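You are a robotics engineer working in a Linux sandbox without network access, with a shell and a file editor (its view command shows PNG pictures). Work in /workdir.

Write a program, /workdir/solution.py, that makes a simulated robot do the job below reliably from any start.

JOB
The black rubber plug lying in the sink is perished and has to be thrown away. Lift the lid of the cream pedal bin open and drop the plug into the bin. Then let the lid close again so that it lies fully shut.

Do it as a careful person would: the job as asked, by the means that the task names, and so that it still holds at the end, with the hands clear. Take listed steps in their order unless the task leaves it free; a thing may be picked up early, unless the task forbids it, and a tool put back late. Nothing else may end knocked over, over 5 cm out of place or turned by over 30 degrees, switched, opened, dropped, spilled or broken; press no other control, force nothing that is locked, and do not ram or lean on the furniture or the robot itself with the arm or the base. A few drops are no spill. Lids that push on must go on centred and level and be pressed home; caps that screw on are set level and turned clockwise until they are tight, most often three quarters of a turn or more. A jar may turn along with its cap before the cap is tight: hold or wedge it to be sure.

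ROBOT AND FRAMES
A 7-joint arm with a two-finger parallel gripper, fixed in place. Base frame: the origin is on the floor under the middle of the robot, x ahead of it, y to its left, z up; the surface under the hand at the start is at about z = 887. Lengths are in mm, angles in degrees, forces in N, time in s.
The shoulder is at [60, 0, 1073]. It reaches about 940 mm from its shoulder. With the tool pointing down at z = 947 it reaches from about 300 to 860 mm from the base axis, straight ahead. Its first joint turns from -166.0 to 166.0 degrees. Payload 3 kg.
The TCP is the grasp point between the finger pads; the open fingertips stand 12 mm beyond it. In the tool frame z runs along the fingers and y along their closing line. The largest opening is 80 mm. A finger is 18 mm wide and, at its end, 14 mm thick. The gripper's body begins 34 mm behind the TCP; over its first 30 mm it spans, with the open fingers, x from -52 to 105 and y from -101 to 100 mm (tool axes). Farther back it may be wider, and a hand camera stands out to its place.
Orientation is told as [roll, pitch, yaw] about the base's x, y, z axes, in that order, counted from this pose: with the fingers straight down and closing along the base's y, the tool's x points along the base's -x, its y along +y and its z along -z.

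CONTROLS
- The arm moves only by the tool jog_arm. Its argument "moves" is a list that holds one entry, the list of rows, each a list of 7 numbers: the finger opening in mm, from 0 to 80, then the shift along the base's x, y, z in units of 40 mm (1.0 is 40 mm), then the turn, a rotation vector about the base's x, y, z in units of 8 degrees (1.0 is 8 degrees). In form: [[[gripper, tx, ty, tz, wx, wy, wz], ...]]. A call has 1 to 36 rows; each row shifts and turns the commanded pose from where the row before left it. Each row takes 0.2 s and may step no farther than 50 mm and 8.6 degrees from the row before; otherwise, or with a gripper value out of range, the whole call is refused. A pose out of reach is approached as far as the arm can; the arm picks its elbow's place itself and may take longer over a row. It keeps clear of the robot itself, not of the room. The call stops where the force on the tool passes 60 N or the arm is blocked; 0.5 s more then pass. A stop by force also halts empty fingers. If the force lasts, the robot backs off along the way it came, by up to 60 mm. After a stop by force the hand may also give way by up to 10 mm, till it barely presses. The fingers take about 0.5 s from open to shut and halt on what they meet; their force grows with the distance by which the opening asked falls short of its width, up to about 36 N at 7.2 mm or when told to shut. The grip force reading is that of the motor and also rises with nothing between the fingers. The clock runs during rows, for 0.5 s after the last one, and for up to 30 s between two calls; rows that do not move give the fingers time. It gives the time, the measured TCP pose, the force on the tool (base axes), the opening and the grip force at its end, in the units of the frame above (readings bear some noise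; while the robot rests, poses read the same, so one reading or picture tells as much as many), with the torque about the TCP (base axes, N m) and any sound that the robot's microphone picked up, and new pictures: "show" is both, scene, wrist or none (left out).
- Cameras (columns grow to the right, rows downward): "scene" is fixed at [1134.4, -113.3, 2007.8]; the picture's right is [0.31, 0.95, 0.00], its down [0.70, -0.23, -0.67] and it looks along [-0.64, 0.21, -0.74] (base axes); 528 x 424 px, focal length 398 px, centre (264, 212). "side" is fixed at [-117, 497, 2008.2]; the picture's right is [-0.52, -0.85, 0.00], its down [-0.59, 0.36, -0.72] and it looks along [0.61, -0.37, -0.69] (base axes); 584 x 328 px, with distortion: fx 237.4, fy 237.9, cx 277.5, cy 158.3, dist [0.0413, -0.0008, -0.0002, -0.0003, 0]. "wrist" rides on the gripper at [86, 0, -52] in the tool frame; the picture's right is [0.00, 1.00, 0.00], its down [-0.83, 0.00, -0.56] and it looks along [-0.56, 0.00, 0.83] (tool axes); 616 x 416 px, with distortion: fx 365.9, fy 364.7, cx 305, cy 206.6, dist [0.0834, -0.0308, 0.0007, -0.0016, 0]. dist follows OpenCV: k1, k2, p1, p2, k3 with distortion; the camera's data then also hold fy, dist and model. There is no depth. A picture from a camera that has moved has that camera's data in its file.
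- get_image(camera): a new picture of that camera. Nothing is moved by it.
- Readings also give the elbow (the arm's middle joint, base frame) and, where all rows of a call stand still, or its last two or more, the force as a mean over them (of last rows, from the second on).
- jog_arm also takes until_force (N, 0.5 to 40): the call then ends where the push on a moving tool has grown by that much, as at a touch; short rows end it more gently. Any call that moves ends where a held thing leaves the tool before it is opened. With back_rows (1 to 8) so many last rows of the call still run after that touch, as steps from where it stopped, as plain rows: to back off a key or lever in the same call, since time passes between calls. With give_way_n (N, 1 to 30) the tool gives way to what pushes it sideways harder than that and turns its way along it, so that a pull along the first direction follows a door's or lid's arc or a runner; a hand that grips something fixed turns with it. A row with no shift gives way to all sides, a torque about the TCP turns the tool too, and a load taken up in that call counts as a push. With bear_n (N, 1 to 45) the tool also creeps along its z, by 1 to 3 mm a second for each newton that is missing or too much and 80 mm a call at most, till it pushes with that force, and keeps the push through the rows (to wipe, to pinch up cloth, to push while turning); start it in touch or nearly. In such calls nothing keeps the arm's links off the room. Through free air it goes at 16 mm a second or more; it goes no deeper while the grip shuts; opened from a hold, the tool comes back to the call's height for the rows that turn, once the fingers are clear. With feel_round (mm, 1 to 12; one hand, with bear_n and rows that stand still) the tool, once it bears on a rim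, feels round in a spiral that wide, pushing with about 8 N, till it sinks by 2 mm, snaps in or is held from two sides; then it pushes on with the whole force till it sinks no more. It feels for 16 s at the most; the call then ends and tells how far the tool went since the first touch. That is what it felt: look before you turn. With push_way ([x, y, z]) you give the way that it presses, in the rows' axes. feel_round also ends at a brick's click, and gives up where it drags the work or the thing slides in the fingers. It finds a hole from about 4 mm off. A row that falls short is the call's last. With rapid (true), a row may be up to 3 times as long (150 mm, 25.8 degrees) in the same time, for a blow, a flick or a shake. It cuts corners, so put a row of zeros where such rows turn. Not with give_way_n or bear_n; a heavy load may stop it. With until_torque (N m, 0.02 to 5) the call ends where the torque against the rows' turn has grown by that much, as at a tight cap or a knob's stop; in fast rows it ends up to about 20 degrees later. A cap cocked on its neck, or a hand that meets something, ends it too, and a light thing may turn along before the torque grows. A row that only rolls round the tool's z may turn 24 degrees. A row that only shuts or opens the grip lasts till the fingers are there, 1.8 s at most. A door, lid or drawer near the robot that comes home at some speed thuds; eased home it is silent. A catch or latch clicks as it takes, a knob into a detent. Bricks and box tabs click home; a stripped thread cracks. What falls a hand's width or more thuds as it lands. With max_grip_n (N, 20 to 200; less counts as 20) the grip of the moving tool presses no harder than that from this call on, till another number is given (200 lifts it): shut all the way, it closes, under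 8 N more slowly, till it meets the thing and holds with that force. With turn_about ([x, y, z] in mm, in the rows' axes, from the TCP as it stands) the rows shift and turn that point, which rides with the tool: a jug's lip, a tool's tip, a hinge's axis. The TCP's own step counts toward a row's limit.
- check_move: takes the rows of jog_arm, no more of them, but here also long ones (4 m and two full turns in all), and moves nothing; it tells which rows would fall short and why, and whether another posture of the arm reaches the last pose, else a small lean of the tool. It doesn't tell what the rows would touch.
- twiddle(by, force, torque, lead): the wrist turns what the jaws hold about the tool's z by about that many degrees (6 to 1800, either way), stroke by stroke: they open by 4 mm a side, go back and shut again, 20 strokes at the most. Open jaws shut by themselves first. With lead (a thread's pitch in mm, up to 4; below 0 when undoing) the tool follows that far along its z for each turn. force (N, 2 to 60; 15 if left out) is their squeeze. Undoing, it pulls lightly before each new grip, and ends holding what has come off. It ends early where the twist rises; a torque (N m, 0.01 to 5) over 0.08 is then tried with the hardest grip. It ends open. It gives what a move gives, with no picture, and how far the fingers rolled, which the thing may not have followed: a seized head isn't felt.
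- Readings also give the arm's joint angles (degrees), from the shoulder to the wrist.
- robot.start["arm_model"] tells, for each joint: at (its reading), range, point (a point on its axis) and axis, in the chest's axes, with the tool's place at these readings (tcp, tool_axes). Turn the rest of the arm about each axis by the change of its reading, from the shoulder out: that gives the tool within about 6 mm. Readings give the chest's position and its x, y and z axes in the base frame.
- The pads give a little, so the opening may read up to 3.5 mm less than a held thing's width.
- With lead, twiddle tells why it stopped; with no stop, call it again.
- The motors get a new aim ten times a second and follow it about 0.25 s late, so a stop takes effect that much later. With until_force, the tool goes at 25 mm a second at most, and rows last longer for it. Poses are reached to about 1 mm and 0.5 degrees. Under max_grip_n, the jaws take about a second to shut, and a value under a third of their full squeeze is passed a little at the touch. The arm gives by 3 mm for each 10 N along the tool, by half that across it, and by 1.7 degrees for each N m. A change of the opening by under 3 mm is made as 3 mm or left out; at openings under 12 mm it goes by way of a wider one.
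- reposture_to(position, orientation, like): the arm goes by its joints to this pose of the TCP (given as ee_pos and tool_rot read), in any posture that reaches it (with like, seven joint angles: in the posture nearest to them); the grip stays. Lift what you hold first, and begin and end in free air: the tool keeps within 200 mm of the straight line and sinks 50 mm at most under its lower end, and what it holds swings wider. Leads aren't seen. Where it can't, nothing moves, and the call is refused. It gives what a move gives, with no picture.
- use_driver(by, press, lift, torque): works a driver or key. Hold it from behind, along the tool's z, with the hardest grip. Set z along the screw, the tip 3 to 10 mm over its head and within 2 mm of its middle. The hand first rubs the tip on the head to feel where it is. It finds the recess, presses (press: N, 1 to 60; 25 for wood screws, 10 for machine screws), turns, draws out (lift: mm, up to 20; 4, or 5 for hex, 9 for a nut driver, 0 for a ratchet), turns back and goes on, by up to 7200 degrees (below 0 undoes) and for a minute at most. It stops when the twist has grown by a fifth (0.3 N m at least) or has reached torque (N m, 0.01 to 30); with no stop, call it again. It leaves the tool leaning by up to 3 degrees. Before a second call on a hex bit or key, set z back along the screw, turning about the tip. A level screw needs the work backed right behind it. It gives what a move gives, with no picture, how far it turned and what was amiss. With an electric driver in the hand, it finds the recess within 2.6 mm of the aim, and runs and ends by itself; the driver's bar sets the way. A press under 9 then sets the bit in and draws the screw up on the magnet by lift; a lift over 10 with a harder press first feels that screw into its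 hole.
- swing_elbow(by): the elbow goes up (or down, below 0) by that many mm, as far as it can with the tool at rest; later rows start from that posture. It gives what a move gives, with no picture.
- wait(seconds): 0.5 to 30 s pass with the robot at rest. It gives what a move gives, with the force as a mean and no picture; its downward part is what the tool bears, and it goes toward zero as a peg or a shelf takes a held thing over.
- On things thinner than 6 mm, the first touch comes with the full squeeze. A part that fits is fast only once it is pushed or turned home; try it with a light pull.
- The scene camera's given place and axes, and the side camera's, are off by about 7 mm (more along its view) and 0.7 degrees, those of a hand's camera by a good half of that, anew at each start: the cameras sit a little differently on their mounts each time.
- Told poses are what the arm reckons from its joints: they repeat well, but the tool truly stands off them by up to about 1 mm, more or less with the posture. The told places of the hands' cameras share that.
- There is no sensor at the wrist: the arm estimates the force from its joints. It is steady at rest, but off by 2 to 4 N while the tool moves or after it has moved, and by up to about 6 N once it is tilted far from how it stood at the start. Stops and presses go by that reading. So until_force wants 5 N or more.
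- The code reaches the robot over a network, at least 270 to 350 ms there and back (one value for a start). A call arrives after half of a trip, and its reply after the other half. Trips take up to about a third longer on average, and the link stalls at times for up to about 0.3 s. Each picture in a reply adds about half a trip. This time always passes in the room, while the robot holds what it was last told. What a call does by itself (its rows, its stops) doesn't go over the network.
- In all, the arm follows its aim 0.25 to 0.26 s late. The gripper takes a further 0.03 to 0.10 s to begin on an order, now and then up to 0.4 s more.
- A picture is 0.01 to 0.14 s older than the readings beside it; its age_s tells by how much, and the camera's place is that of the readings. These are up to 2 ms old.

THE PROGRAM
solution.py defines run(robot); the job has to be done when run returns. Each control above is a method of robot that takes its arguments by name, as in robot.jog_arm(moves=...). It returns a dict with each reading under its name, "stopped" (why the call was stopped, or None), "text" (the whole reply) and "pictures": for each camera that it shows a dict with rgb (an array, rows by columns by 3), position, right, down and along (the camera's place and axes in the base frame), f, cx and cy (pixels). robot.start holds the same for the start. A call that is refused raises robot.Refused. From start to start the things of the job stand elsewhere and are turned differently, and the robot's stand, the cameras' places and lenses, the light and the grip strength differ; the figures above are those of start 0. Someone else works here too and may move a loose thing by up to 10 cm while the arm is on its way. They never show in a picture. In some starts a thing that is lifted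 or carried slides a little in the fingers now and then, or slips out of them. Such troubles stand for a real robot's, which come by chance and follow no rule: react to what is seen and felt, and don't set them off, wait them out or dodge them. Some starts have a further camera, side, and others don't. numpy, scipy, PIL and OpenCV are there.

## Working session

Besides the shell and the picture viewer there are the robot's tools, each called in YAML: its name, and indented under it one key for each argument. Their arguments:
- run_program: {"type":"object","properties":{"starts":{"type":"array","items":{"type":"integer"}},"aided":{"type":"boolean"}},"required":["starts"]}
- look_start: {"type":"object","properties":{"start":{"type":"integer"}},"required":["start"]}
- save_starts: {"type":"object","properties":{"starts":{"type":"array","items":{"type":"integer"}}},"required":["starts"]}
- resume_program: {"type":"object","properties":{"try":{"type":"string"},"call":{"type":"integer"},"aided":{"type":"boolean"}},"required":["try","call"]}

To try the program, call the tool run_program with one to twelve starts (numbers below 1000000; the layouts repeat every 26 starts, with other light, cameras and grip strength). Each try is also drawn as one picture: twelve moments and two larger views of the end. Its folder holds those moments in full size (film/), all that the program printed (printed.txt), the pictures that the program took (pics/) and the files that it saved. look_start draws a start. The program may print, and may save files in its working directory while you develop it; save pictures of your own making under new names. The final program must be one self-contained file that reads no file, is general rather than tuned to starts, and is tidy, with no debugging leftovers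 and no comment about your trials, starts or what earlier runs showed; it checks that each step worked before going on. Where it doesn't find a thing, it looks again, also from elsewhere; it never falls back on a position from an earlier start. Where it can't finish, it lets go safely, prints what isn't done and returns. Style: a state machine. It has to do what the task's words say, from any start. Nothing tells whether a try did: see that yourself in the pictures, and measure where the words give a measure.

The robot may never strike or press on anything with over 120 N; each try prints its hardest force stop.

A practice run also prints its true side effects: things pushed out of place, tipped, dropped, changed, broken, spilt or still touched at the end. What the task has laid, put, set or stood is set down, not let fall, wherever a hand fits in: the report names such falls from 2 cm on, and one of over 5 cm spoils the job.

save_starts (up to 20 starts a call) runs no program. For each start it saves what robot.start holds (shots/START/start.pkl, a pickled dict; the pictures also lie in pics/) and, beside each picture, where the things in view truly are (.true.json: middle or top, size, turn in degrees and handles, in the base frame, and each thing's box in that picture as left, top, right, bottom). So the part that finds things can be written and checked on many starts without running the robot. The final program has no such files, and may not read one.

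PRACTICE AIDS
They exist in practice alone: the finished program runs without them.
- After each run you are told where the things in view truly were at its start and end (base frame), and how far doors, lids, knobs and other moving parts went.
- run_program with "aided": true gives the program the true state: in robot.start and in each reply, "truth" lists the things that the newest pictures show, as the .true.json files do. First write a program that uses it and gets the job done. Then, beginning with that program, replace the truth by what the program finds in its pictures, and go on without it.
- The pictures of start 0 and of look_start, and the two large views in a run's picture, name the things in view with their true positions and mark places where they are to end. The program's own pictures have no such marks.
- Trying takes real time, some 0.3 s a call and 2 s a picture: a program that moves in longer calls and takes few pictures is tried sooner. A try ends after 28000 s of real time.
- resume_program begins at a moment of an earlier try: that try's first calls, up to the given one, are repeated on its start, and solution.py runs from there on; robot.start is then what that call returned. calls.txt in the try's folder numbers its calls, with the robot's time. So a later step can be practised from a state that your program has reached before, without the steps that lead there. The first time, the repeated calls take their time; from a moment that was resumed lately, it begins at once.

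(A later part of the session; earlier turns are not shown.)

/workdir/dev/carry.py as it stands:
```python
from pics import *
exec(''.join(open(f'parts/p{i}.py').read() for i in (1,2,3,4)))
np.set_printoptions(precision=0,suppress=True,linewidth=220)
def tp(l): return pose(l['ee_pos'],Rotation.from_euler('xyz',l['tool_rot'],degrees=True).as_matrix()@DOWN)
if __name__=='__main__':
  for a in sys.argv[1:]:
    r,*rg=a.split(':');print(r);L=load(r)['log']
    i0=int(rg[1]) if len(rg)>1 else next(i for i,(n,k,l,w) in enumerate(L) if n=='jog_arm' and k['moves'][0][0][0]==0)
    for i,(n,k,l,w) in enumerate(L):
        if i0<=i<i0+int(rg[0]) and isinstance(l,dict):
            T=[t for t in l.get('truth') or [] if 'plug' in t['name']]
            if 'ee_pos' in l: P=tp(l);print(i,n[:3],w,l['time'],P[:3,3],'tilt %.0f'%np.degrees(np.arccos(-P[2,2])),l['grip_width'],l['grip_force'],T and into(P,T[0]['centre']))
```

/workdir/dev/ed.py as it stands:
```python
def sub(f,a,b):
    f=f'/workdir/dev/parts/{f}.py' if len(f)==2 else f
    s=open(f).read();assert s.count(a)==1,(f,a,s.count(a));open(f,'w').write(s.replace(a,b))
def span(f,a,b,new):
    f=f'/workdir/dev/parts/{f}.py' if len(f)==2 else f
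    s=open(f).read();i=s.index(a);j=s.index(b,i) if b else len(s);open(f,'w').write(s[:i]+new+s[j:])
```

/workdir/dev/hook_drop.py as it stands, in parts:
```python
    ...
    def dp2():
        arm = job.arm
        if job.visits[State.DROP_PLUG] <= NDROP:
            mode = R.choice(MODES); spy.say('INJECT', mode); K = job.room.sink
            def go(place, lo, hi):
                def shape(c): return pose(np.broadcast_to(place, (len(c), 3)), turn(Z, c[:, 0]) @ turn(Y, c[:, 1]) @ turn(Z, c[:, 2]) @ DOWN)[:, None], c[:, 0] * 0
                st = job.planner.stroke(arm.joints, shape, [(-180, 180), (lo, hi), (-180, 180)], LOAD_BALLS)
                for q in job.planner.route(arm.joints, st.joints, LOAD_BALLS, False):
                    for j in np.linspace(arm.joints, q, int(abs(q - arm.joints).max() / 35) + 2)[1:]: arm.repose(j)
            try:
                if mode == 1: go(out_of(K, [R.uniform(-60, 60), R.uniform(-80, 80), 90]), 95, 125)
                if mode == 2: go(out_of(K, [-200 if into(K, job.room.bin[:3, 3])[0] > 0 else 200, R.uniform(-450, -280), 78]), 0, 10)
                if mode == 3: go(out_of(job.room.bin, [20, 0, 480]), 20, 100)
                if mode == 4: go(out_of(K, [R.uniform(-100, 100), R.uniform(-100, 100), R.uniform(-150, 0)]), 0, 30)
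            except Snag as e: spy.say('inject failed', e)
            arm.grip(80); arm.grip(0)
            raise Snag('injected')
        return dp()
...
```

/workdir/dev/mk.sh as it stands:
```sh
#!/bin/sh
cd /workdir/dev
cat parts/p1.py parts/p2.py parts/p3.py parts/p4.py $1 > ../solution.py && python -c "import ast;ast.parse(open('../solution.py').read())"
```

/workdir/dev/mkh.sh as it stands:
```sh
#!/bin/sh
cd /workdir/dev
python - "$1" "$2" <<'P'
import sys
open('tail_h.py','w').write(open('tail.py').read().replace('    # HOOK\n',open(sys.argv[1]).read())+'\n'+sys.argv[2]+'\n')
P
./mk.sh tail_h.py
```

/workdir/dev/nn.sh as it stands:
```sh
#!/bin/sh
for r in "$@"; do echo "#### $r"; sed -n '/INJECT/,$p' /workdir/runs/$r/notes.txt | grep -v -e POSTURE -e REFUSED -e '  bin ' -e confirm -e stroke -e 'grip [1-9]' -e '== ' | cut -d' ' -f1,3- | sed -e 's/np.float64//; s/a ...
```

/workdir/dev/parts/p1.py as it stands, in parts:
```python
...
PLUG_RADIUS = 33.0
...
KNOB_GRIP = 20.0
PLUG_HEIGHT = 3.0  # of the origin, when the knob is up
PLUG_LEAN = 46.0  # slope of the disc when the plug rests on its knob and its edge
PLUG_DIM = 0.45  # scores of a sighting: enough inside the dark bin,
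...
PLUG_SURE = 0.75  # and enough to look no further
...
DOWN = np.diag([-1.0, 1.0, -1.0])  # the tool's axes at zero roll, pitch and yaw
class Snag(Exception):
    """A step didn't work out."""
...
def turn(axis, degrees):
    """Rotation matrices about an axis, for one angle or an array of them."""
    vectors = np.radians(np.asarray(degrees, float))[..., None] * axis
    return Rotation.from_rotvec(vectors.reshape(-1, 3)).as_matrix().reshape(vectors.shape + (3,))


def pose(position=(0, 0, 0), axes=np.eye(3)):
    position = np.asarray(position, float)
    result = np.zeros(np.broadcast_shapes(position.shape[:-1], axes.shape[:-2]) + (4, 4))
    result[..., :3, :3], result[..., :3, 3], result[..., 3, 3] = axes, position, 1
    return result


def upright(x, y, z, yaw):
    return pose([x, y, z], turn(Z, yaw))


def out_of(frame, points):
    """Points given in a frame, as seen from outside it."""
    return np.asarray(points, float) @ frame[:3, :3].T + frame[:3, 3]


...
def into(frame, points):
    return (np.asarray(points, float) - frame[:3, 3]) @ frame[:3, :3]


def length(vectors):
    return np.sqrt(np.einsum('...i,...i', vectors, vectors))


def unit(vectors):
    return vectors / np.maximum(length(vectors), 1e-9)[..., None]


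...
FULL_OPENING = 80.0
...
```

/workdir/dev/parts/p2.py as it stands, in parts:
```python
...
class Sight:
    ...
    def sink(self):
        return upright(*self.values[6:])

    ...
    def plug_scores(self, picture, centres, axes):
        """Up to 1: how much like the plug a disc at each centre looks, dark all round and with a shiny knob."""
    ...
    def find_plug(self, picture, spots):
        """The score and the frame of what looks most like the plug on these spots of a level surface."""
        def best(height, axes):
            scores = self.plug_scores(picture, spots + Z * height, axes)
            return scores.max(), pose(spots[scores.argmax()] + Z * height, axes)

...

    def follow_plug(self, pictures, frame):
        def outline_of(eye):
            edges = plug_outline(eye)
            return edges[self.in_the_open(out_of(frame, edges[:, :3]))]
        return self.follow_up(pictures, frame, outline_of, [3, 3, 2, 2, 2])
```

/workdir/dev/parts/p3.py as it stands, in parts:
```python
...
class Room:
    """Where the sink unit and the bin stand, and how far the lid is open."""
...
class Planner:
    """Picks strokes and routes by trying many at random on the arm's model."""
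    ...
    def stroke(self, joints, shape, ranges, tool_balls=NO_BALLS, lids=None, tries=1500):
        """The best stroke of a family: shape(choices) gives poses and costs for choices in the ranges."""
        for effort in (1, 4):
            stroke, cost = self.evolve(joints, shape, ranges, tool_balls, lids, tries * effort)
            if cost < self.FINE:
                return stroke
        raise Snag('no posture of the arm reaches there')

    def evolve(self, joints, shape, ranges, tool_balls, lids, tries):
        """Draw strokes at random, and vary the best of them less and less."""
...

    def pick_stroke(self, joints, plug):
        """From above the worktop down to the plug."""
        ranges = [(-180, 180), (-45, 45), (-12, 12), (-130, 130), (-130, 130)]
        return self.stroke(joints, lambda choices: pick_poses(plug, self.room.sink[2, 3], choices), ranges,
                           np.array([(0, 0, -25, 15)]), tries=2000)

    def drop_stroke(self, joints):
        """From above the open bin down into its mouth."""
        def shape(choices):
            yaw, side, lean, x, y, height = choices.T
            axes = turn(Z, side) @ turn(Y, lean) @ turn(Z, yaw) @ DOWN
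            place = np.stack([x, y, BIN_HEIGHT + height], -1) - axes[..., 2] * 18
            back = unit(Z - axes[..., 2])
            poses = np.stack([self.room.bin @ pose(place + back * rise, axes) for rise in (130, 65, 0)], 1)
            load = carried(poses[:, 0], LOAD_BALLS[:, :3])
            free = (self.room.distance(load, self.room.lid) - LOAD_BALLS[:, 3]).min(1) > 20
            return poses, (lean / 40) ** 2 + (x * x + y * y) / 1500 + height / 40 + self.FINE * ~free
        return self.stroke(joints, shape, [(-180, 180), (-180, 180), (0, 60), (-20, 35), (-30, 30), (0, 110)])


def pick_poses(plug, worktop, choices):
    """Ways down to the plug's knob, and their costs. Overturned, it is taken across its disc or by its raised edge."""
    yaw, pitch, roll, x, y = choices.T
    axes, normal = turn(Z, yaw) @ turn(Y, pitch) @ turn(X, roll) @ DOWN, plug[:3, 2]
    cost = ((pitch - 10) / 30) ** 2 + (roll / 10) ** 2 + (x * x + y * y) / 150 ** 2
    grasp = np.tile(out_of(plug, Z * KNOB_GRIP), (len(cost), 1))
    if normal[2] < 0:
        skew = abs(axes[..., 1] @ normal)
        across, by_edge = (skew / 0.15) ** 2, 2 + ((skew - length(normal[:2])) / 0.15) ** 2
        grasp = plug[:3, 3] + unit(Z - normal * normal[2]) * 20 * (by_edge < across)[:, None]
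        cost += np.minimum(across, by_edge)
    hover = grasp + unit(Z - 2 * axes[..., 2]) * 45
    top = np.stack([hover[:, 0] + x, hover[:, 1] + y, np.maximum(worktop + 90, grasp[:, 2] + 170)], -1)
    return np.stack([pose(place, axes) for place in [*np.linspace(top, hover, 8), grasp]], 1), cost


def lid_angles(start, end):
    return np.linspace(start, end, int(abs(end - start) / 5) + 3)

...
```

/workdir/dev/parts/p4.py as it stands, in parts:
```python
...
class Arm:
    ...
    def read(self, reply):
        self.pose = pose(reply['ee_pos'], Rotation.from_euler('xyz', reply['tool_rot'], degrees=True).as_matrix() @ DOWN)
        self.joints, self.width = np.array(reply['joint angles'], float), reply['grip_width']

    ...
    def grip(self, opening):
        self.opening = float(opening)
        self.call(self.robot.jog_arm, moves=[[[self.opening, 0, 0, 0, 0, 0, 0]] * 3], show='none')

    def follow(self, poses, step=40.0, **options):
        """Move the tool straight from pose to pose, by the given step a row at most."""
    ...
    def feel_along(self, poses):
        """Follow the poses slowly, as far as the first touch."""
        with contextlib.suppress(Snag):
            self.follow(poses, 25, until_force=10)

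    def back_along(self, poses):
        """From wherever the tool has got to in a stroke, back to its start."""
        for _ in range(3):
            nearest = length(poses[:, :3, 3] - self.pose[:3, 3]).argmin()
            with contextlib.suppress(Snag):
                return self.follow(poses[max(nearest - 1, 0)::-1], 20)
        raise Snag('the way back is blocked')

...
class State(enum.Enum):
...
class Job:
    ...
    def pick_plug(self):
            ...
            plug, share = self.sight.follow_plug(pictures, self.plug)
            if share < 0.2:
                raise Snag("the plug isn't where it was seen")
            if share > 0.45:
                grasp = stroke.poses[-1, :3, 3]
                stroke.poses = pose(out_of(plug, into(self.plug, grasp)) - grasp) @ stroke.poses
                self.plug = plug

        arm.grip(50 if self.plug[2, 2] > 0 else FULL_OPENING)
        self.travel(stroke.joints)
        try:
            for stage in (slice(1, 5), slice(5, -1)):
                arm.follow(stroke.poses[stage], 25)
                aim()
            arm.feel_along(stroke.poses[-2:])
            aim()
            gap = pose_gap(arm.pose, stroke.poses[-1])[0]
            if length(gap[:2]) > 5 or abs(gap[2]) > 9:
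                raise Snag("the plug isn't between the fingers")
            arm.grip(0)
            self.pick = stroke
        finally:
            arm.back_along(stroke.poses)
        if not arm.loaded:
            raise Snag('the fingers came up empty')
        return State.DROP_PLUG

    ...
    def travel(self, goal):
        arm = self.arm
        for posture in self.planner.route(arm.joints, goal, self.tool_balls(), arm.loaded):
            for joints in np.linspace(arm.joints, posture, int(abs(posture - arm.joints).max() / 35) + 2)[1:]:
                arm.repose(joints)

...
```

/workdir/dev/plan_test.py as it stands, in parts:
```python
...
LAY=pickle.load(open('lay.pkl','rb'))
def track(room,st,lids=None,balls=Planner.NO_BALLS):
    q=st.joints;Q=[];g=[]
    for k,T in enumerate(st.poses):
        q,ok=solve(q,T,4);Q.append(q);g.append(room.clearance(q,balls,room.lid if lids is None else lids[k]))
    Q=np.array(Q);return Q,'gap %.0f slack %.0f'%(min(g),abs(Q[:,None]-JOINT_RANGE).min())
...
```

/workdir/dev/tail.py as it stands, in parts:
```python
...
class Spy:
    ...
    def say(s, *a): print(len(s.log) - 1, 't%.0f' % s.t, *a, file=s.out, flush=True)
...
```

```bash
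cd /workdir/dev && python - <<'E'
from ed import *
span('p2',"        def best(height, axes):","    def follow_plug",'''        def best(height, lies):
            scores = np.array([self.plug_scores(picture, spots + Z * height, axes) for axes in lies])
            lie, spot = np.unravel_index(scores.argmax(), scores.shape)
            return scores.max(), *self.follow_plug([picture], pose(spots[spot] + Z * height, lies[lie]))

        found = [best(PLUG_HEIGHT, [np.eye(3)])]
        if found[0][0] < PLUG_SURE:
            found.append(best(PLUG_RADIUS * np.sin(np.radians(PLUG_LEAN)) + 1,
                              turn(Z, np.arange(0, 360, 15)) @ turn(Y, 180 + PLUG_LEAN)))
        return max(found, key=lambda sighting: sighting[0] + sighting[2])[:2]

''')
s=open('hook_drop.py').read().replace("            except Snag as e: spy.say('inject failed', e)","""                if mode == 5:
                    for _ in range(10):
                        p = np.array([R.choice([-1, 1]) * R.uniform(165, 186), R.uniform(-120, 120), -232]) if R.random() < .5 else np.array([R.uniform(-140, 140), R.choice([-1, 1]) * R.uniform(140, 160), -232])
                        try: st = job.planner.pick_stroke(arm.joints, pose(out_of(K, p) + Z * 14)); break
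                        except Snag: spy.say('no place', p)
                    spy.say('place', p); job.travel(st.joints); arm.follow(st.poses[1:-1]); arm.feel_along(st.poses[-1:]); arm.grip(40); arm.back_along(st.poses)
            except Snag as e: spy.say('inject failed', e)""").replace("arm.grip(80); arm.grip(0)","arm.grip(80); arm.grip(80); arm.grip(0)").replace("95, 125","60, 85");open('hook_drop.py','w').write(s)
E
OMP_NUM_THREADS=1 python plug_eval.py 015_start40 015_start42 | cut -c1-70; ./mkh.sh hook_drop.py "NDROP=3;MODES=[5]"
```

```text
015_40 36 T0 1.00 k0.98 | 2.5 -2.0 t2 s89 | 1.8 0.6 t1 s93 | 1.5 1.5 t
015_40 60 T114 0.53 k0.21 | 7.3 -8.2 t132 s56 | 3.7 -9.4 t131 s55 | 1.
015_40 92 T17 0.98 k0.13 | 8.3 -4.1 t136 s75 | 7.1 -12.6 t133 s60 | 11
015_40 105 T15 0.98 k0.39 | 4.8 -4.2 t3 s90 | 0.7 2.6 t12 s74 | 0.9 2.
015_40 117 T12 1.00 k0.80 | 3.5 -3.6 t6 s92 | 1.0 1.8 t11 s79 | 0.9 2.
015_40 129 T7 0.67 k0.73 | 3.3 -2.0 t4 s95 | 1.3 1.7 t7 s81 | 0.9 2.5 
015_40 140 T7 1.00 k0.90 | 3.6 -1.8 t4 s96 | 1.0 2.2 t7 s79 | 0.9 2.8 
015_40 152 T0 1.00 k0.90 | 2.5 -2.7 t2 s92 | 1.4 0.8 t0 s95 | 1.3 1.8 
015_42 40 T0 0.94 k0.92 | 1.7 -0.6 t1 s94 | 1.2 0.0 t1 s92 | 1.8 0.7 t
015_42 71 T0 1.00 k0.75 | 2.4 -2.0 t1 s96 | 1.9 0.2 t1 s91 | 1.5 1.4 t
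015_42 101 T136 0.94 k0.45 | 1.8 -0.2 t135 s92
015_42 103 T136 0.91 k0.60 | 1.4 0.0 t136 s92 | 0.7 -0.1 t136 s86
015_42 113 T136 0.82 k0.43 | 2.4 0.6 t135 s100
015_42 115 T136 0.92 k-0.32 | 6.1 0.7 t135 s74 | 8.1 -4.7 t134 s80
015_42 125 T136 0.93 k0.62 | 2.3 -0.3 t136 s95
015_42 127 T136 0.93 k0.22 | 3.3 -0.0 t135 s92 | 2.3 -1.5 t135 s83
015_42 136 T136 0.74 k0.27 | 2.5 0.3 t134 s100
015_42 138 T136 0.95 k0.26 | 3.6 -0.8 t134 s87
015_42 140 T136 0.75 k0.39 | 3.2 -0.8 t135 s92 | 2.8 -2.3 t136 s85
015_42 150 T136 0.97 k0.19 | 4.2 -1.0 t134 s85 | 3.6 -2.7 t134 s83
```

run_program:
  starts: [103,30,32,36]
  aided: true

```text
start 103: the program ran to its end; ended at 710 s after 352 calls; force stops 0; side effects: none; picture: runs/016_start103/film.png
truly, at the start (base frame, mm): pedal bin lid middle [521.0, 12.0, 1253.0], turned to -0.0 degrees (shut 0.0, open 94.0); sink plug middle [441.0, 539.0, 665.0], turned 130.0 degrees; pedal bin middle [521.0, 13.0, 1063.0], turned -21.0 degrees; extractor switch middle [885.0, -10.0, 1466.0], turned to -10.0 degrees (shut -10.0, open 10.0)
truly, at the end (base frame, mm): pedal bin lid middle [521.0, 12.0, 1253.0], turned to -0.0 degrees (shut 0.0, open 94.0); sink plug middle [317.0, 601.0, 665.0], turned 76.0 degrees; pedal bin middle [521.0, 12.0, 1063.0], turned -21.0 degrees
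truly, parts that move: pedal bin lid turns from 0 (shut) to 94 (open) degrees: -0 at the start, -0 to 85.3 on the way, -0 at the end; extractor switch turns from -10 (shut) to 10 (open) degrees: -10 at the start, -10 to -10 on the way, -10 at the end; pedal turns from 0 (shut) to 6 (open) degrees: -0 at the start, -0 to -0 on the way, -0 at the end; water heat dial turns from 0 (shut) to 210 (open) degrees: 70 at the start, 70 to 70 on the way, 70 at the end; water heater switch turns from -10 (shut) to 10 (open) degrees: 10 at the start, 10 to 10 on the way, 10 at the end; mixer spout turns from -45 (shut) to 45 (open) degrees: 19 at the start, 19 to 19 on the way, 19 at the end; mixer head turns from -60 (shut) to 60 (open) degrees: -60 at the start, -60 to -60 on the way, -60 at the end; mixer lever turns from 0 (shut) to 28 (open) degrees: -0 at the start, -0 to -0 on the way, -0 at the end
DROP_PLUG: injected
LOOK_IN_BIN: no plug is seen in the bin
PICK_PLUG: the plug isn't between the fingers
PICK_PLUG: the plug isn't between the fingers
PICK_PLUG: the plug isn't between the fingers
PICK_PLUG: the plug isn't between the fingers
PICK_PLUG: the plug isn't between the fingers
PICK_PLUG: the plug isn't where it was seen
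DROP_PLUG: injected
LOOK_IN_BIN: no plug is seen in the bin
FIND_PLUG: no plug is seen
LOOK_IN_BIN: no plug is seen in the bin
PICK_PLUG: the plug isn't where it was seen
PICK_PLUG: no posture of the arm reaches there
PICK_PLUG: no posture of the arm reaches there
NOT DONE: the plug is seen in the bin
Done: the lid is seen to lie shut
Done: the arm is withdrawn

start 30: the program ran to its end; ended at 453 s after 231 calls; force stops 0; side effects: none; picture: runs/016_start30/film.png
truly, at the start (base frame, mm): pedal bin lid middle [557.0, -7.0, 1243.0], turned to -0.0 degrees (shut 0.0, open 94.0); sink plug middle [544.0, 593.0, 654.0], turned -55.0 degrees; pedal bin middle [558.0, -8.0, 1052.0], turned -148.0 degrees; pedal middle [478.0, 118.0, 919.0], turned to -0.0 degrees (shut 0.0, open 6.0); extractor switch middle [864.0, -110.0, 1455.0], turned to -10.0 degrees (shut -10.0, open 10.0)
truly, at the end (base frame, mm): pedal bin lid middle [557.0, -7.0, 1243.0], turned to -0.0 degrees (shut 0.0, open 94.0); sink plug middle [573.0, 61.0, 918.0], turned -146.0 degrees; pedal bin middle [558.0, -8.0, 1052.0], turned -148.0 degrees
truly, parts that move: pedal bin lid turns from 0 (shut) to 94 (open) degrees: -0 at the start, -0 to 85.4 on the way, -0 at the end; pedal turns from 0 (shut) to 6 (open) degrees: -0 at the start, -0 to -0 on the way, -0 at the end; extractor switch turns from -10 (shut) to 10 (open) degrees: -10 at the start, -10 to -10 on the way, -10 at the end; mixer spout turns from -45 (shut) to 45 (open) degrees: 19 at the start, 19 to 19 on the way, 19 at the end; mixer head turns from -60 (shut) to 60 (open) degrees: -60 at the start, -60 to -60 on the way, -60 at the end; mixer lever turns from 0 (shut) to 28 (open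) degrees: -0 at the start, -0 to -0 on the way, -0 at the end
PICK_PLUG: the plug isn't where it was seen
DROP_PLUG: injected
LOOK_IN_BIN: no plug is seen in the bin
DROP_PLUG: injected
LOOK_IN_BIN: no plug is seen in the bin
PICK_PLUG: no posture of the arm reaches there
DROP_PLUG: injected
LOOK_IN_BIN: no plug is seen in the bin
Done: the plug is seen in the bin
Done: the lid is seen to lie shut
Done: the arm is withdrawn

start 32: the program ran to its end; ended at 843 s after 396 calls; force stops 0; side effects: none; picture: runs/016_start32/film.png
truly, at the start (base frame, mm): pedal bin lid middle [613.0, 35.0, 1256.0], turned to -0.0 degrees (shut 0.0, open 94.0); sink plug middle [442.0, 472.0, 667.0], turned -167.0 degrees; pedal bin middle [613.0, 34.0, 1065.0], turned -149.0 degrees; pedal middle [536.0, 163.0, 931.0], turned to -0.0 degrees (shut 0.0, open 6.0)
truly, at the end (base frame, mm): pedal bin lid middle [613.0, 35.0, 1256.0], turned to -0.0 degrees (shut 0.0, open 94.0); pedal bin middle [613.0, 34.0, 1065.0], turned -149.0 degrees
truly, parts that move: pedal bin lid turns from 0 (shut) to 94 (open) degrees: -0 at the start, -0 to 85.2 on the way, -0 at the end; pedal turns from 0 (shut) to 6 (open) degrees: -0 at the start, -0 to -0 on the way, -0 at the end; extractor switch turns from -10 (shut) to 10 (open) degrees: -10 at the start, -10 to -10 on the way, -10 at the end; water heat dial turns from 0 (shut) to 210 (open) degrees: 70 at the start, 70 to 70 on the way, 70 at the end; mixer spout turns from -45 (shut) to 45 (open) degrees: 19 at the start, 19 to 19 on the way, 19 at the end; mixer head turns from -60 (shut) to 60 (open) degrees: -60 at the start, -60 to -60 on the way, -60 at the end
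DROP_PLUG: injected
LOOK_IN_BIN: no plug is seen in the bin
PICK_PLUG: no posture of the arm reaches there
PICK_PLUG: no posture of the arm reaches there
PICK_PLUG: no posture of the arm reaches there
PICK_PLUG: no posture of the arm reaches there
PICK_PLUG: the plug isn't where it was seen
PICK_PLUG: no posture of the arm reaches there
PICK_PLUG: the plug isn't where it was seen
PICK_PLUG: the plug isn't where it was seen
PICK_PLUG: no posture of the arm reaches there
PICK_PLUG: no posture of the arm reaches there
PICK_PLUG: no posture of the arm reaches there
NOT DONE: the plug is seen in the bin
Done: the lid is seen to lie shut
Done: the arm is withdrawn

start 36: the program ran to its end; ended at 357 s after 172 calls; force stops 0; side effects: none; picture: runs/016_start36/film.png
truly, at the start (base frame, mm): pedal bin lid middle [465.0, 206.0, 1258.0], turned to -0.0 degrees (shut 0.0, open 94.0); sink plug middle [101.0, 633.0, 670.0], turned -141.0 degrees; pedal bin middle [465.0, 205.0, 1068.0], turned -176.0 degrees
truly, at the end (base frame, mm): pedal bin lid middle [465.0, 206.0, 1258.0], turned to -0.0 degrees (shut 0.0, open 94.0); sink plug middle [-8.0, 585.0, 670.0], turned 136.0 degrees; pedal bin middle [465.0, 205.0, 1068.0], turned -176.0 degrees
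truly, parts that move: pedal bin lid turns from 0 (shut) to 94 (open) degrees: -0 at the start, -0 to 85.6 on the way, -0 at the end; pedal turns from 0 (shut) to 6 (open) degrees: -0 at the start, -0 to -0 on the way, -0 at the end; extractor switch turns from -10 (shut) to 10 (open) degrees: -10 at the start, -10 to -10 on the way, -10 at the end; mixer spout turns from -45 (shut) to 45 (open) degrees: 19 at the start, 19 to 19 on the way, 19 at the end; mixer lever turns from 0 (shut) to 28 (open) degrees: -0 at the start, -0 to -0 on the way, -0 at the end; mixer head turns from -60 (shut) to 60 (open) degrees: -60 at the start, -60 to -60 on the way, -60 at the end
DROP_PLUG: injected
LOOK_IN_BIN: no plug is seen in the bin
PICK_PLUG: no posture of the arm reaches there
PICK_PLUG: no posture of the arm reaches there
PICK_PLUG: no posture of the arm reaches there
PICK_PLUG: no posture of the arm reaches there
PICK_PLUG: no posture of the arm reaches there
PICK_PLUG: no posture of the arm reaches there
PICK_PLUG: no posture of the arm reaches there
PICK_PLUG: no posture of the arm reaches there
PICK_PLUG: the plug isn't where it was seen
PICK_PLUG: no posture of the arm reaches there
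PICK_PLUG: no posture of the arm reaches there
NOT DONE: the plug is seen in the bin
Done: the lid is seen to lie shut
Done: the arm is withdrawn
```

```bash
cd /workdir/dev && N=14 ./nn.sh 016_start103 016_start32 016_start36 | cut -c1-100; N=100 ./nn.sh 016_start30 016_start103 | grep -e place -e score | cut -c1-100 | head -24
```

```text
#### 016_start103
50 INJECT 5
50 place [ 26.8 155.9 -232. ]
55  jog_arm {'stopped in row 2': "the force on the tool changed by as much as was asked; the command
60 grip 0 0.0
72 plug [ 8.3 -762.1 271.4] (32, ([ 27.5, 150.4, -213.2])) up 1.00 share 0.15
72 plug [ 7. -762.2 293.3] (32, ([ 27.5, 150.4, -213.2])) up -0.70 share 0.13
72 score 0.24 74 plug [ 10.1 -756.4 271.4] (32, ([ 27.5, 150.4, -213.2])) up 1.00 share 0.13
74 plug [ 1.1 -761.7 293.7] (32, ([ 27.5, 150.4, -213.2])) up -0.70 share 0.11
74 score 0.27 74 SNAG no plug is seen in the bin
79 plug [ 0.8 11. 7.3] (32, ([ 27.5, 150.4, -213.2])) up 1.00 share 0.76
79 plug [ 1.2 5.7 27.5] (32, ([ 27.5, 150.4, -213.2])) up -0.72 share 0.47
79 score 0.65 81 plug [ 1.1 11.4 7.3] (32, ([ 27.5, 150.4, -213.2])) up 1.00 share 0.79
81 plug [ -1.1 -142.7 28.2] (32, ([ 27.5, 150.4, -213.2])) up -0.70 share 0.59
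81 score 0.68 84 plug [-160.4 -369. 246.3] (32, ([ 27.5, 150.4, -213.2])) up 1.00 share 0.24
#### 016_start32
49 INJECT 5
49 no place [-106.6 -159.9 -232. ]
49 place [-178.6 1.5 -232. ]
58  jog_arm {'stopped in row 2': "the force on the tool changed by as much as was asked; the command
63 grip 0 0.0
74 plug [ 255.5 -240.4 275.9] (49, ([-187.1, 7.8, -205.4])) up 1.00 share 0.12
74 plug [ 347.2 -387.2 297.7] (49, ([-187.1, 7.8, -205.4])) up -0.69 share 0.00
74 score 0.29 76 plug [ 333.8 -401.7 276. ] (49, ([-187.1, 7.8, -205.4])) up 1.00 share 0.02
76 plug [ 342.6 -396.9 297.7] (49, ([-187.1, 7.8, -205.4])) up -0.69 share 0.00
76 score 0.26 76 SNAG no plug is seen in the bin
79 plug [ 5.3 -143.4 11.4] (49, ([-187.1, 7.8, -205.4])) up 1.00 share 0.36
79 plug [183.9 3.9 32.4] (49, ([-187.1, 7.8, -205.4])) up -0.70 share 0.62
79 score 0.48 81 plug [ 2.7 -139.6 11. ] (49, ([-187.1, 7.8, -205.4])) up 1.00 share 0.30
81 plug [186.6 -5.6 32.4] (49, ([-187.1, 7.8, -205.4])) up -0.70 share 0.55
#### 016_start36
50 INJECT 5
50 place [-169.7 110.5 -232. ]
59 grip 0 0.0
72 plug [ 557.6 -424.2 265.2] (0, ([-178.5, 109.9, -224.7])) up 1.00 share 0.02
72 plug [ 566.5 -377.9 285.9] (0, ([-178.5, 109.9, -224.7])) up -0.69 share 0.11
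72 score 0.29 74 plug [ 508.6 -291.6 265.7] (0, ([-178.5, 109.9, -224.7])) up 1.00 share 0.15
74 plug [ 569.1 -395.4 285.5] (0, ([-178.5, 109.9, -224.7])) up -0.69 share 0.03
74 score 0.32 74 SNAG no plug is seen in the bin
77 plug [-2.8 -0.6 0.1] (0, ([-178.5, 109.9, -224.7])) up 1.00 share 0.89
77 score 1.00 77 SNAG no posture of the arm reaches there
79 plug [-2.6 -0.7 0. ] (0, ([-178.5, 109.9, -224.7])) up 1.00 share 0.93
79 score 1.00 79 SNAG no posture of the arm reaches there
81 plug [-2.8 -0.9 -0.1] (0, ([-178.5, 109.9, -224.7])) up 1.00 share 0.85
81 score 1.00 81 SNAG no posture of the arm reaches there
61 place [ 85.5 -159. -232. ]
81 score 0.19 83 plug [ -19.1 -274.5 265. ] (0, ([ 81.6, -112.1, -225.3])) up 1.00 share 0.00
83 score 0.32 83 SNAG no plug is seen in the bin
86 score 1.00 90 plug [-0. 0.3 -2.6] (0, ([ 81.6, -112.1, -225.3])) up 1.00 share 0.95
96 place [-174.3 118.4 -232. ]
118 score 0.25 120 plug [ 154.7 -498.4 264.9] (0, ([-171.5, 113.1, -225. ])) up 1.00 share 0.13
120 score 0.19 120 SNAG no plug is seen in the bin
123 score 0.50 125 plug [344.8 37.7 -0.4] (0, ([-171.5, 113.1, -225. ])) up 1.00 share 0.35
125 score 0.47 127 plug [ 90.2 -460. 239.5] (0, ([-171.5, 113.1, -225. ])) up 1.00 share 0.39
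127 score 0.35 129 plug [ 132.7 -455. 238.6] (0, ([-171.5, 113.1, -225. ])) up 1.00 share 0.20
129 score 0.30 132 plug [ 106.5 -459.6 239.2] (0, ([-171.5, 113.1, -225. ])) up 1.00 share 0.31
132 score 0.34 134 plug [ 290.5 -750.1 238.8] (0, ([-171.5, 113.1, -225. ])) up 1.00 share 0.14
134 score 0.22 139 plug [ 7. 461.8 -1.3] (0, ([-171.5, 113.1, -225. ])) up 1.00 share 0.25
139 score 0.61 139 SNAG no posture of the arm reaches there
143 score 1.00 153 plug [-1.4 1. -1.6] (0, ([-171.5, 113.1, -225. ])) up 1.00 share 0.95
159 place [ -14.7 150.5 -232. ]
181 score 0.21 183 plug [ 59.7 -523.9 265.4] (0, ([ -13.2, 135.5, -225.6])) up 1.00 share 0.00
183 score 0.28 183 SNAG no plug is seen in the bin
186 score 1.00 191 plug [ 0.3 1.1 -0.2] (0, ([ -13.2, 135.5, -225.6])) up 1.00 share 0.89
207 score 0.72 231 end; mount [ -0.4 1. -11.1 0. 0.6 -0. ] cpu 45
50 place [ 26.8 155.9 -232. ]
72 score 0.24 74 plug [ 10.1 -756.4 271.4] (32, ([ 27.5, 150.4, -213.2])) up 1.00 share 0.13
74 score 0.27 74 SNAG no plug is seen in the bin
79 score 0.65 81 plug [ 1.1 11.4 7.3] (32, ([ 27.5, 150.4, -213.2])) up 1.00 share 0.79
```

```bash
cd /workdir/dev && python - <<'E'
from ed import *
span('p2',"        def best(height, lies):","    def follow_plug",'''        def sighting(tilt, yaws):
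            centres = spots + Z * (PLUG_HEIGHT + PLUG_RADIUS * np.sin(np.radians(tilt)))
            lies = turn(Z, yaws) @ turn(Y, tilt)
            scores = np.array([self.plug_scores(picture, centres, axes) for axes in lies])
            lie, spot = np.unravel_index(scores.argmax(), scores.shape)
            frame, share = self.follow_plug([picture], pose(centres[spot], lies[lie]))
            return scores.max() + share - tilt / 600, scores.max(), frame

        found = [sighting(0, [0])]
        if found[0][1] < PLUG_SURE:
            found += [sighting(tilt, np.arange(0, 360, 20)) for tilt in PLUG_TILTS]
        return max(found, key=lambda candidate: candidate[0])[1:]

''')
span('p1',"PLUG_LEAN =","\n","PLUG_TILTS = (22, 45, 134)  # up the bowl's curve, or overturned on its knob and its edge")
span('p3','    def pick_stroke','    def drop_stroke','''    def pick_stroke(self, joints, plug):
        """From above the worktop down to the plug. The choice begins with how far off centre it is taken."""
        ranges = [(-24, 24), (-180, 180), (-62, 62), (-12, 12), (-150, 150), (-150, 150)]
        return self.stroke(joints, lambda choices: pick_poses(plug, self.room.sink[2, 3], choices), ranges,
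                           np.array([(0, 0, -25, 15)]), tries=2500)

''')
span('p3','def pick_poses','    hover =','''def pick_poses(plug, worktop, choices):
    """Ways down to the plug's knob, and their costs.

    In a corner the knob is taken off centre, and the closing fingers draw it out. An overturned
    plug is taken across its disc or by its raised edge.
    """
    offset, yaw, pitch, roll, x, y = choices.T
    axes, normal = turn(Z, yaw) @ turn(Y, pitch) @ turn(X, roll) @ DOWN, plug[:3, 2]
    skew = abs(axes[..., 1] @ normal)
    cost = ((pitch - 10) / 30) ** 2 + (roll / 20) ** 2 + (x * x + y * y) / 150 ** 2
    if normal[2] > 0:
        grasp = out_of(plug, Z * KNOB_GRIP) + axes[..., 1] * offset[:, None]
        cost += (skew * (6 + abs(offset) / 2)) ** 2 + abs(offset) / 8
    else:
        across, by_edge = (skew * 6) ** 2, 2 + ((skew - length(normal[:2])) * 6) ** 2
        grasp = plug[:3, 3] + unit(Z - normal * normal[2]) * 20 * (by_edge < across)[:, None]
        cost += np.minimum(across, by_edge)
''')
sub('p4',"arm.grip(50 if self.plug[2, 2] > 0 else FULL_OPENING)","arm.grip(max(46, 32 + 2 * abs(stroke.choice[0])) if self.plug[2, 2] > 0 else FULL_OPENING)")
sub('p4','''                raise Snag("the plug isn't between the fingers")''','''                return State.PICK_PLUG  # it isn't between the fingers: plan anew for how it is seen to lie''')
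E
cat > t.py <<'E'
from plan_test import *
for s in map(int,sys.argv[1:]):
    k,b,p=LAY[s];room=Room(upright(*k),upright(*b),85);P=Planner(room,np.random.default_rng(0));q=np.array([0,-30,0,75,0,130,0.]);p0=into(room.sink,p);o=[]
    sg=np.sign(p0[:2])
    for d in ([0,0],[100,0],[80,50],[50,80],[0,100]):
        c=np.clip(p0[:2]+d*sg,[-180,-135],[165,140])
        try: st=P.pick_stroke(q,pose(out_of(room.sink,[*c,-237])));o.append(f'{c}{st.choice[[0,2,3]]} g'+track(room,st)[1].split()[1])
        except Snag: o.append(f'{c} FAIL')
    print(s,' | '.join(o).replace('.','').replace('  ',' '),flush=True)
E
export OMP_NUM_THREADS=1; (python t.py 0 1 2 3 4 6 7 10 > o0.txt & python t.py 13 14 15 16 17 18 21 23 > o1.txt; wait); cat o0.txt o1.txt
```

```text
0 [100 -28][0 7 0] g39 | [165 -28][ -0 -24 -0] g17 | [165 -78][ 0 -24 -0] g17 | [ 150 -108][ 0 39 -1] g19 | [ 100 -128][-0 38 5] g20
1 [ 22 107][ 0 -5 1] g28 | [122 107][ -0 -21  3] g22 | [102 140][ 0 -24  1] g16 | [ 72 140][ 0 -23  0] g17 | [ 22 140][ 1 -23  1] g17
2 [-145  19][-1 35 4] g24 | [-180  19][ 1 49 -4] g7 | [-180  69][ -0 48 -10] g8 | [-180  99][ 1 49 -5] g7 | [-145 119][-1 40 2] g16
3 [ 60 111][ -0 -18  0] g27 | [160 111] FAIL | [140 140] FAIL | [110 140] FAIL | [ 60 140][ -1 -24 -5] g16
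4 [-14 129][ -0 -18  2] g23 | [-114 129][-1 39 3] g19 | [-94 140][-0 44 5] g14 | [-64 140][ 0 -24  2] g17 | [-14 140][ 0 -23 -3] g18
6 [-86 139][ -0 -24  5] g17 | [-180 139] FAIL | [-166 140] FAIL | [-136 140][-1 46 -4] g12 | [-86 140][ 0 -25  1] g16
7 [-97 86][-0 17 -1] g27 | [-180  86][-1 49 -5] g7 | [-177 136] FAIL | [-147 140][ 0 47 -2] g8 | [-97 140][-0 44 3] g14
10 [-68 69][ 0 15 -0] g28 | [-168  69][-0 45 -5] g12 | [-148 119][-0 43 -2] g15 | [-118 140][-0 43 5] g14 | [-68 140][ -0 -23  1] g17
13 [ 126 -105][-0 26 2] g25 | [ 165 -105][ 1 44 -1] g13 | [ 165 -135] FAIL | [ 165 -135] FAIL | [ 126 -135][-1 42 3] g16
14 [121 -66][ 0 1 -0] g28 | [165 -66][ 0 -24  1] g18 | [ 165 -116][ 0 46 -4] g10 | [ 165 -135] FAIL | [ 121 -135][-0 42 4] g16
15 [-117  78][-0 23 1] g25 | [-180  78][ 9 48 -2] g8 | [-180 128] FAIL | [-167 140] FAIL | [-117 140][ 0 43 6] g14
16 [-83 98][-0 21 2] g28 | [-180  98][ 8 49 -0] g8 | [-163 140] FAIL | [-133 140][ 1 43 4] g13 | [-83 140][ 1 -23  1] g17
17 [124 -32][0 2 1] g25 | [165 -32][ 0 -23 -1] g17 | [165 -82][ -0 -23 -3] g16 | [ 165 -112][-0 42 -2] g10 | [ 124 -132][-0 41 2] g17
18 [140 -43][ 0 -8 1] g25 | [165 -43][ -0 -23  2] g18 | [165 -93][ 3 43 -4] g14 | [ 165 -123][ 1 47 5] g8 | [ 140 -135][-0 43 5] g12
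21 [-125  65][ 0 26 -1] g27 | [-180  65][ 1 50 -3] g7 | [-180 115][-0 50 -1] g6 | [-175 140] FAIL | [-125 140][-1 44 3] g14
23 [-62 108][ 0 33 -0] g27 | [-162 108][ 1 45 1] g13 | [-142 140][ 0 47 -4] g11 | [-112 140][ 0 46 -3] g12 | [-62 140][ 0 44 4] g14
```

```bash
cd /workdir/dev && cat > t.py <<'E'
from plan_test import *
for s,c in [(15,(-180,128)),(15,(-167,140)),(7,(-177,136)),(13,(165,-135)),(3,(160,111)),(3,(110,140)),(3,(130,111)),(16,(-163,140))][int(sys.argv[1])::2]:
    k,b,p=LAY[s];room=Room(upright(*k),upright(*b),85);P=Planner(room,np.random.default_rng(0));q=np.array([0,-30,0,75,0,130,0.]);o=[]
    plug=pose(out_of(room.sink,[*c,-237]))
    for of in ((0,0),(-24,-20),(20,24)):
        st,cost=P.evolve(q,lambda ch:pick_poses(plug,room.sink[2,3],ch),[of,(-180,180),(-70,70),(-12,12),(-150,150),(-150,150)],np.array([(0,0,-25,15)]),None,10000)
        o.append(f'{st.choice[[0,2,3]]} {cost:.0f} '+track(room,st)[1])
    print(s,c,' | '.join(o),flush=True)
E
export OMP_NUM_THREADS=1; (python t.py 0 > o0.txt & python t.py 1 > o1.txt; wait); cat o0.txt o1.txt
```

```text
15 (-180, 128) [ 0. 53.  1.] 47 gap 0 slack 29 | [-22.  53.  -2.] 49 gap 3 slack 26 | [20. 54. -1.] 50 gap 1 slack 29
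7 (-177, 136) [ 0. 56.  2.] 48 gap -1 slack 36 | [-21.  53.  -1.] 49 gap 2 slack 37 | [22. 55.  1.] 50 gap -0 slack 36
3 (160, 111) [ 0. 40. -3.] 43 gap -17 slack 0 | [-21. -36.   1.] 47 gap -22 slack 0 | [20. 42. -1.] 45 gap -25 slack 0
3 (130, 111) [ 0. 32. -6.] 42 gap -13 slack 0 | [-20. -27.   1.] 45 gap -30 slack 0 | [20. 30. -1.] 44 gap -15 slack 0
15 (-167, 140) [ 0. 54. -3.] 47 gap 1 slack 32 | [-23.  52.   1.] 49 gap 4 slack 33 | [20. 53.  1.] 49 gap 3 slack 33
13 (165, -135) [ 0. 52. -1.] 46 gap 4 slack 33 | [-21.  49.   0.] 8 gap 6 slack 35 | [21. 51.  0.] 8 gap 5 slack 29
3 (110, 140) [  0. -32.  -2.] 43 gap -25 slack 0 | [-21.  42.   0.] 45 gap -20 slack 0 | [ 20. -28.  -1.] 45 gap -30 slack 0
16 (-163, 140) [ 0. 53. -2.] 46 gap 3 slack 45 | [-20.  51.   1.] 8 gap 4 slack 44 | [23. 50.  1.] 8 gap 5 slack 39
```

```bash
cd /workdir/dev && python - <<'E'
from ed import *
span('p3','    def pick_stroke','    def drop_stroke','''    def pick_stroke(self, joints, plug):
        """From above the worktop down to the plug."""
        ranges = [(-180, 180), (-45, 60), (-12, 12), (-150, 150), (-150, 150)]
        return self.stroke(joints, lambda choices: pick_poses(plug, self.room.sink[2, 3], choices), ranges,
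                           np.array([(0, 0, -25, 15)]), tries=2500)

''')
span('p3','def pick_poses','    hover =','''def pick_poses(plug, worktop, choices):
    """Ways down to the plug's knob, and their costs. Overturned, it is taken across its disc or by its raised edge."""
    yaw, pitch, roll, x, y = choices.T
    axes, normal = turn(Z, yaw) @ turn(Y, pitch) @ turn(X, roll) @ DOWN, plug[:3, 2]
    skew = abs(axes[..., 1] @ normal)
    misfit, grasp = (6 * skew) ** 2, np.tile(out_of(plug, Z * KNOB_GRIP), (len(choices), 1))
    if normal[2] < 0:
        by_edge = 2 + (6 * (skew - length(normal[:2]))) ** 2
        grasp = plug[:3, 3] + unit(Z - normal * normal[2]) * 20 * (by_edge < misfit)[:, None]
        misfit = np.minimum(misfit, by_edge)
    cost = misfit + ((pitch - 10) / 30) ** 2 + (roll / 20) ** 2 + (x * x + y * y) / 150 ** 2
''')
sub('p4',"max(46, 32 + 2 * abs(stroke.choice[0]))","46")
E
./mkh.sh hook_drop.py "NDROP=3;MODES=[1,1,1,2,4,5]"
```

```text
(no output)
```

run_program:
  starts: [207,33,34,37,41]
  aided: true

```text
start 207: the program ran to its end; ended at 375 s after 194 calls; force stops 0; side effects: none; picture: runs/017_start207/film.png
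truly, at the start (base frame, mm): pedal bin lid middle [545.0, 53.0, 1253.0], turned to -0.0 degrees (shut 0.0, open 94.0); sink plug middle [441.0, 539.0, 665.0], turned 130.0 degrees; pedal bin middle [546.0, 54.0, 1063.0], turned -58.0 degrees; extractor switch middle [885.0, -10.0, 1466.0], turned to -10.0 degrees (shut -10.0, open 10.0); pedal middle [419.0, -27.0, 929.0], turned to -0.0 degrees (shut 0.0, open 6.0)
truly, at the end (base frame, mm): pedal bin lid middle [545.0, 53.0, 1253.0], turned to -0.0 degrees (shut 0.0, open 94.0); sink plug middle [594.0, 78.0, 930.0], turned -31.0 degrees; pedal bin middle [546.0, 54.0, 1063.0], turned -58.0 degrees
truly, parts that move: pedal bin lid turns from 0 (shut) to 94 (open) degrees: -0 at the start, -0 to 85.3 on the way, -0 at the end; extractor switch turns from -10 (shut) to 10 (open) degrees: -10 at the start, -10 to -10 on the way, -10 at the end; pedal turns from 0 (shut) to 6 (open) degrees: -0 at the start, -0 to -0 on the way, -0 at the end; water heat dial turns from 0 (shut) to 210 (open) degrees: 70 at the start, 70 to 70 on the way, 70 at the end; mixer spout turns from -45 (shut) to 45 (open) degrees: 19 at the start, 19 to 19 on the way, 19 at the end; mixer head turns from -60 (shut) to 60 (open) degrees: -60 at the start, -60 to -60 on the way, -60 at the end; mixer lever turns from 0 (shut) to 28 (open) degrees: -0 at the start, -0 to -0 on the way, -0 at the end
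DROP_PLUG: injected
LOOK_IN_BIN: no plug is seen in the bin
DROP_PLUG: injected
LOOK_IN_BIN: no plug is seen in the bin
DROP_PLUG: injected
LOOK_IN_BIN: no plug is seen in the bin
Done: the plug is seen in the bin
Done: the lid is seen to lie shut
Done: the arm is withdrawn

start 33: the program ran to its end; ended at 357 s after 189 calls; force stops 0; side effects: none; picture: runs/017_start33/film.png
truly, at the start (base frame, mm): pedal bin lid middle [436.0, -429.0, 1253.0], turned to -0.0 degrees (shut 0.0, open 94.0); sink plug middle [690.0, -13.0, 665.0], turned -4.0 degrees; pedal bin middle [436.0, -430.0, 1063.0], turned -162.0 degrees
truly, at the end (base frame, mm): pedal bin lid middle [436.0, -429.0, 1253.0], turned to -0.0 degrees (shut 0.0, open 94.0); sink plug middle [408.0, -491.0, 929.0], turned -159.0 degrees; pedal bin middle [436.0, -430.0, 1063.0], turned -162.0 degrees
truly, parts that move: pedal bin lid turns from 0 (shut) to 94 (open) degrees: -0 at the start, -0 to 85.6 on the way, -0 at the end; pedal turns from 0 (shut) to 6 (open) degrees: -0 at the start, -0 to -0 on the way, -0 at the end; extractor switch turns from -10 (shut) to 10 (open) degrees: -10 at the start, -10 to -10 on the way, -10 at the end; mixer spout turns from -45 (shut) to 45 (open) degrees: 19 at the start, 19 to 19 on the way, 19 at the end; mixer head turns from -60 (shut) to 60 (open) degrees: -60 at the start, -60 to -60 on the way, -60 at the end; mixer lever turns from 0 (shut) to 28 (open) degrees: -0 at the start, -0 to -0 on the way, -0 at the end; water heat dial turns from 0 (shut) to 210 (open) degrees: 70 at the start, 70 to 70 on the way, 70 at the end; gas cock turns from 0 (shut) to 90 (open) degrees: 90 at the start, 90 to 90 on the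 way, 90 at the end
PICK_PLUG: the plug isn't where it was seen
DROP_PLUG: injected
LOOK_IN_BIN: no plug is seen in the bin
DROP_PLUG: injected
LOOK_IN_BIN: no plug is seen in the bin
DROP_PLUG: injected
LOOK_IN_BIN: no plug is seen in the bin
Done: the plug is seen in the bin
Done: the lid is seen to lie shut
Done: the arm is withdrawn

start 34: the program ran to its end; ended at 437 s after 211 calls; force stops 0; side effects: none; picture: runs/017_start34/film.png
truly, at the start (base frame, mm): pedal bin lid middle [567.0, -82.0, 1256.0], turned to -0.0 degrees (shut 0.0, open 94.0); sink plug middle [579.0, 367.0, 667.0], turned -31.0 degrees; pedal bin middle [567.0, -81.0, 1065.0], turned -47.0 degrees; extractor switch middle [878.0, -261.0, 1469.0], turned to -10.0 degrees (shut -10.0, open 10.0); pedal middle [458.0, -184.0, 932.0], turned to -0.0 degrees (shut 0.0, open 6.0)
truly, at the end (base frame, mm): pedal bin lid middle [567.0, -82.0, 1256.0], turned to -0.0 degrees (shut 0.0, open 94.0); pedal bin middle [567.0, -81.0, 1065.0], turned -47.0 degrees
truly, parts that move: pedal bin lid turns from 0 (shut) to 94 (open) degrees: -0 at the start, -0 to 85.4 on the way, -0 at the end; extractor switch turns from -10 (shut) to 10 (open) degrees: -10 at the start, -10 to -10 on the way, -10 at the end; pedal turns from 0 (shut) to 6 (open) degrees: -0 at the start, -0 to -0 on the way, -0 at the end; water heat dial turns from 0 (shut) to 210 (open) degrees: 70 at the start, 70 to 70 on the way, 70 at the end; mixer spout turns from -45 (shut) to 45 (open) degrees: 19 at the start, 19 to 19 on the way, 19 at the end; mixer lever turns from 0 (shut) to 28 (open) degrees: -0 at the start, -0 to -0 on the way, -0 at the end; mixer head turns from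 -60 (shut) to 60 (open) degrees: -60 at the start, -60 to -60 on the way, -60 at the end
DROP_PLUG: injected
LOOK_IN_BIN: no plug is seen in the bin
DROP_PLUG: injected
LOOK_IN_BIN: no plug is seen in the bin
DROP_PLUG: injected
LOOK_IN_BIN: no plug is seen in the bin
Done: the plug is seen in the bin
Done: the lid is seen to lie shut
Done: the arm is withdrawn

start 37: the program ran to its end; ended at 491 s after 243 calls; force stops 0; side effects: none; picture: runs/017_start37/film.png
truly, at the start (base frame, mm): pedal bin lid middle [432.0, -368.0, 1241.0], turned to -0.0 degrees (shut 0.0, open 94.0); sink plug middle [743.0, -196.0, 652.0], turned -160.0 degrees; pedal bin middle [433.0, -367.0, 1050.0], turned -14.0 degrees
truly, at the end (base frame, mm): pedal bin lid middle [432.0, -368.0, 1241.0], turned to -0.0 degrees (shut 0.0, open 94.0); sink plug middle [424.0, -311.0, 918.0], turned -49.0 degrees; pedal bin middle [433.0, -367.0, 1050.0], turned -14.0 degrees
truly, parts that move: pedal bin lid turns from 0 (shut) to 94 (open) degrees: -0 at the start, -0 to 85.6 on the way, -0 at the end; extractor switch turns from -10 (shut) to 10 (open) degrees: -10 at the start, -10 to -10 on the way, -10 at the end; pedal turns from 0 (shut) to 6 (open) degrees: -0 at the start, -0 to -0 on the way, -0 at the end; water heat dial turns from 0 (shut) to 210 (open) degrees: 70 at the start, 70 to 70 on the way, 70 at the end; water heater switch turns from -10 (shut) to 10 (open) degrees: 10 at the start, 10 to 10 on the way, 10 at the end; gas cock turns from 0 (shut) to 90 (open) degrees: 90 at the start, 90 to 90 on the way, 90 at the end; mixer lever turns from 0 (shut) to 28 (open) degrees: -0 at the start, -0 to -0 on the way, -0 at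 the end; mixer head turns from -60 (shut) to 60 (open) degrees: -60 at the start, -60 to -60 on the way, -60 at the end
DROP_PLUG: injected
LOOK_IN_BIN: no plug is seen in the bin
DROP_PLUG: injected
LOOK_IN_BIN: no plug is seen in the bin
DROP_PLUG: injected
LOOK_IN_BIN: no plug is seen in the bin
PICK_PLUG: the fingers came up empty
PICK_PLUG: the fingers came up empty
Done: the plug is seen in the bin
Done: the lid is seen to lie shut
Done: the arm is withdrawn

start 41: the program ran to its end; ended at 610 s after 288 calls; force stops 0; side effects: none; picture: runs/017_start41/film.png
truly, at the start (base frame, mm): pedal bin lid middle [697.0, -29.0, 1248.0], turned to -0.0 degrees (shut 0.0, open 94.0); sink plug middle [532.0, 419.0, 659.0], turned -8.0 degrees; pedal bin middle [698.0, -30.0, 1057.0], turned -140.0 degrees; pedal middle [602.0, 86.0, 924.0], turned to -0.0 degrees (shut 0.0, open 6.0)
truly, at the end (base frame, mm): pedal bin lid middle [697.0, -29.0, 1248.0], turned to -0.0 degrees (shut 0.0, open 94.0); sink plug middle [692.0, -16.0, 923.0], turned -95.0 degrees; pedal bin middle [698.0, -30.0, 1057.0], turned -140.0 degrees
truly, parts that move: pedal bin lid turns from 0 (shut) to 94 (open) degrees: -0 at the start, -0 to 85.4 on the way, -0 at the end; pedal turns from 0 (shut) to 6 (open) degrees: -0 at the start, -0 to -0 on the way, -0 at the end; extractor switch turns from -10 (shut) to 10 (open) degrees: -10 at the start, -10 to -10 on the way, -10 at the end; water heat dial turns from 0 (shut) to 210 (open) degrees: 70 at the start, 70 to 70 on the way, 70 at the end; mixer spout turns from -45 (shut) to 45 (open) degrees: 19 at the start, 19 to 19 on the way, 19 at the end; mixer head turns from -60 (shut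) to 60 (open) degrees: -60 at the start, -60 to -60 on the way, -60 at the end; mixer lever turns from 0 (shut) to 28 (open) degrees: -0 at the start, -0 to -0 on the way, -0 at the end; water heater switch turns from -10 (shut) to 10 (open) degrees: 10 at the start, 10 to 10 on the way, 10 at the end
DROP_PLUG: injected
LOOK_IN_BIN: no plug is seen in the bin
PICK_PLUG: the plug isn't where it was seen
PICK_PLUG: the fingers came up empty
PICK_PLUG: the fingers came up empty
PICK_PLUG: the plug isn't where it was seen
PICK_PLUG: the fingers came up empty
DROP_PLUG: injected
LOOK_IN_BIN: no plug is seen in the bin
DROP_PLUG: injected
LOOK_IN_BIN: no plug is seen in the bin
PICK_PLUG: the plug isn't where it was seen
Done: the plug is seen in the bin
Done: the lid is seen to lie shut
Done: the arm is withdrawn
```

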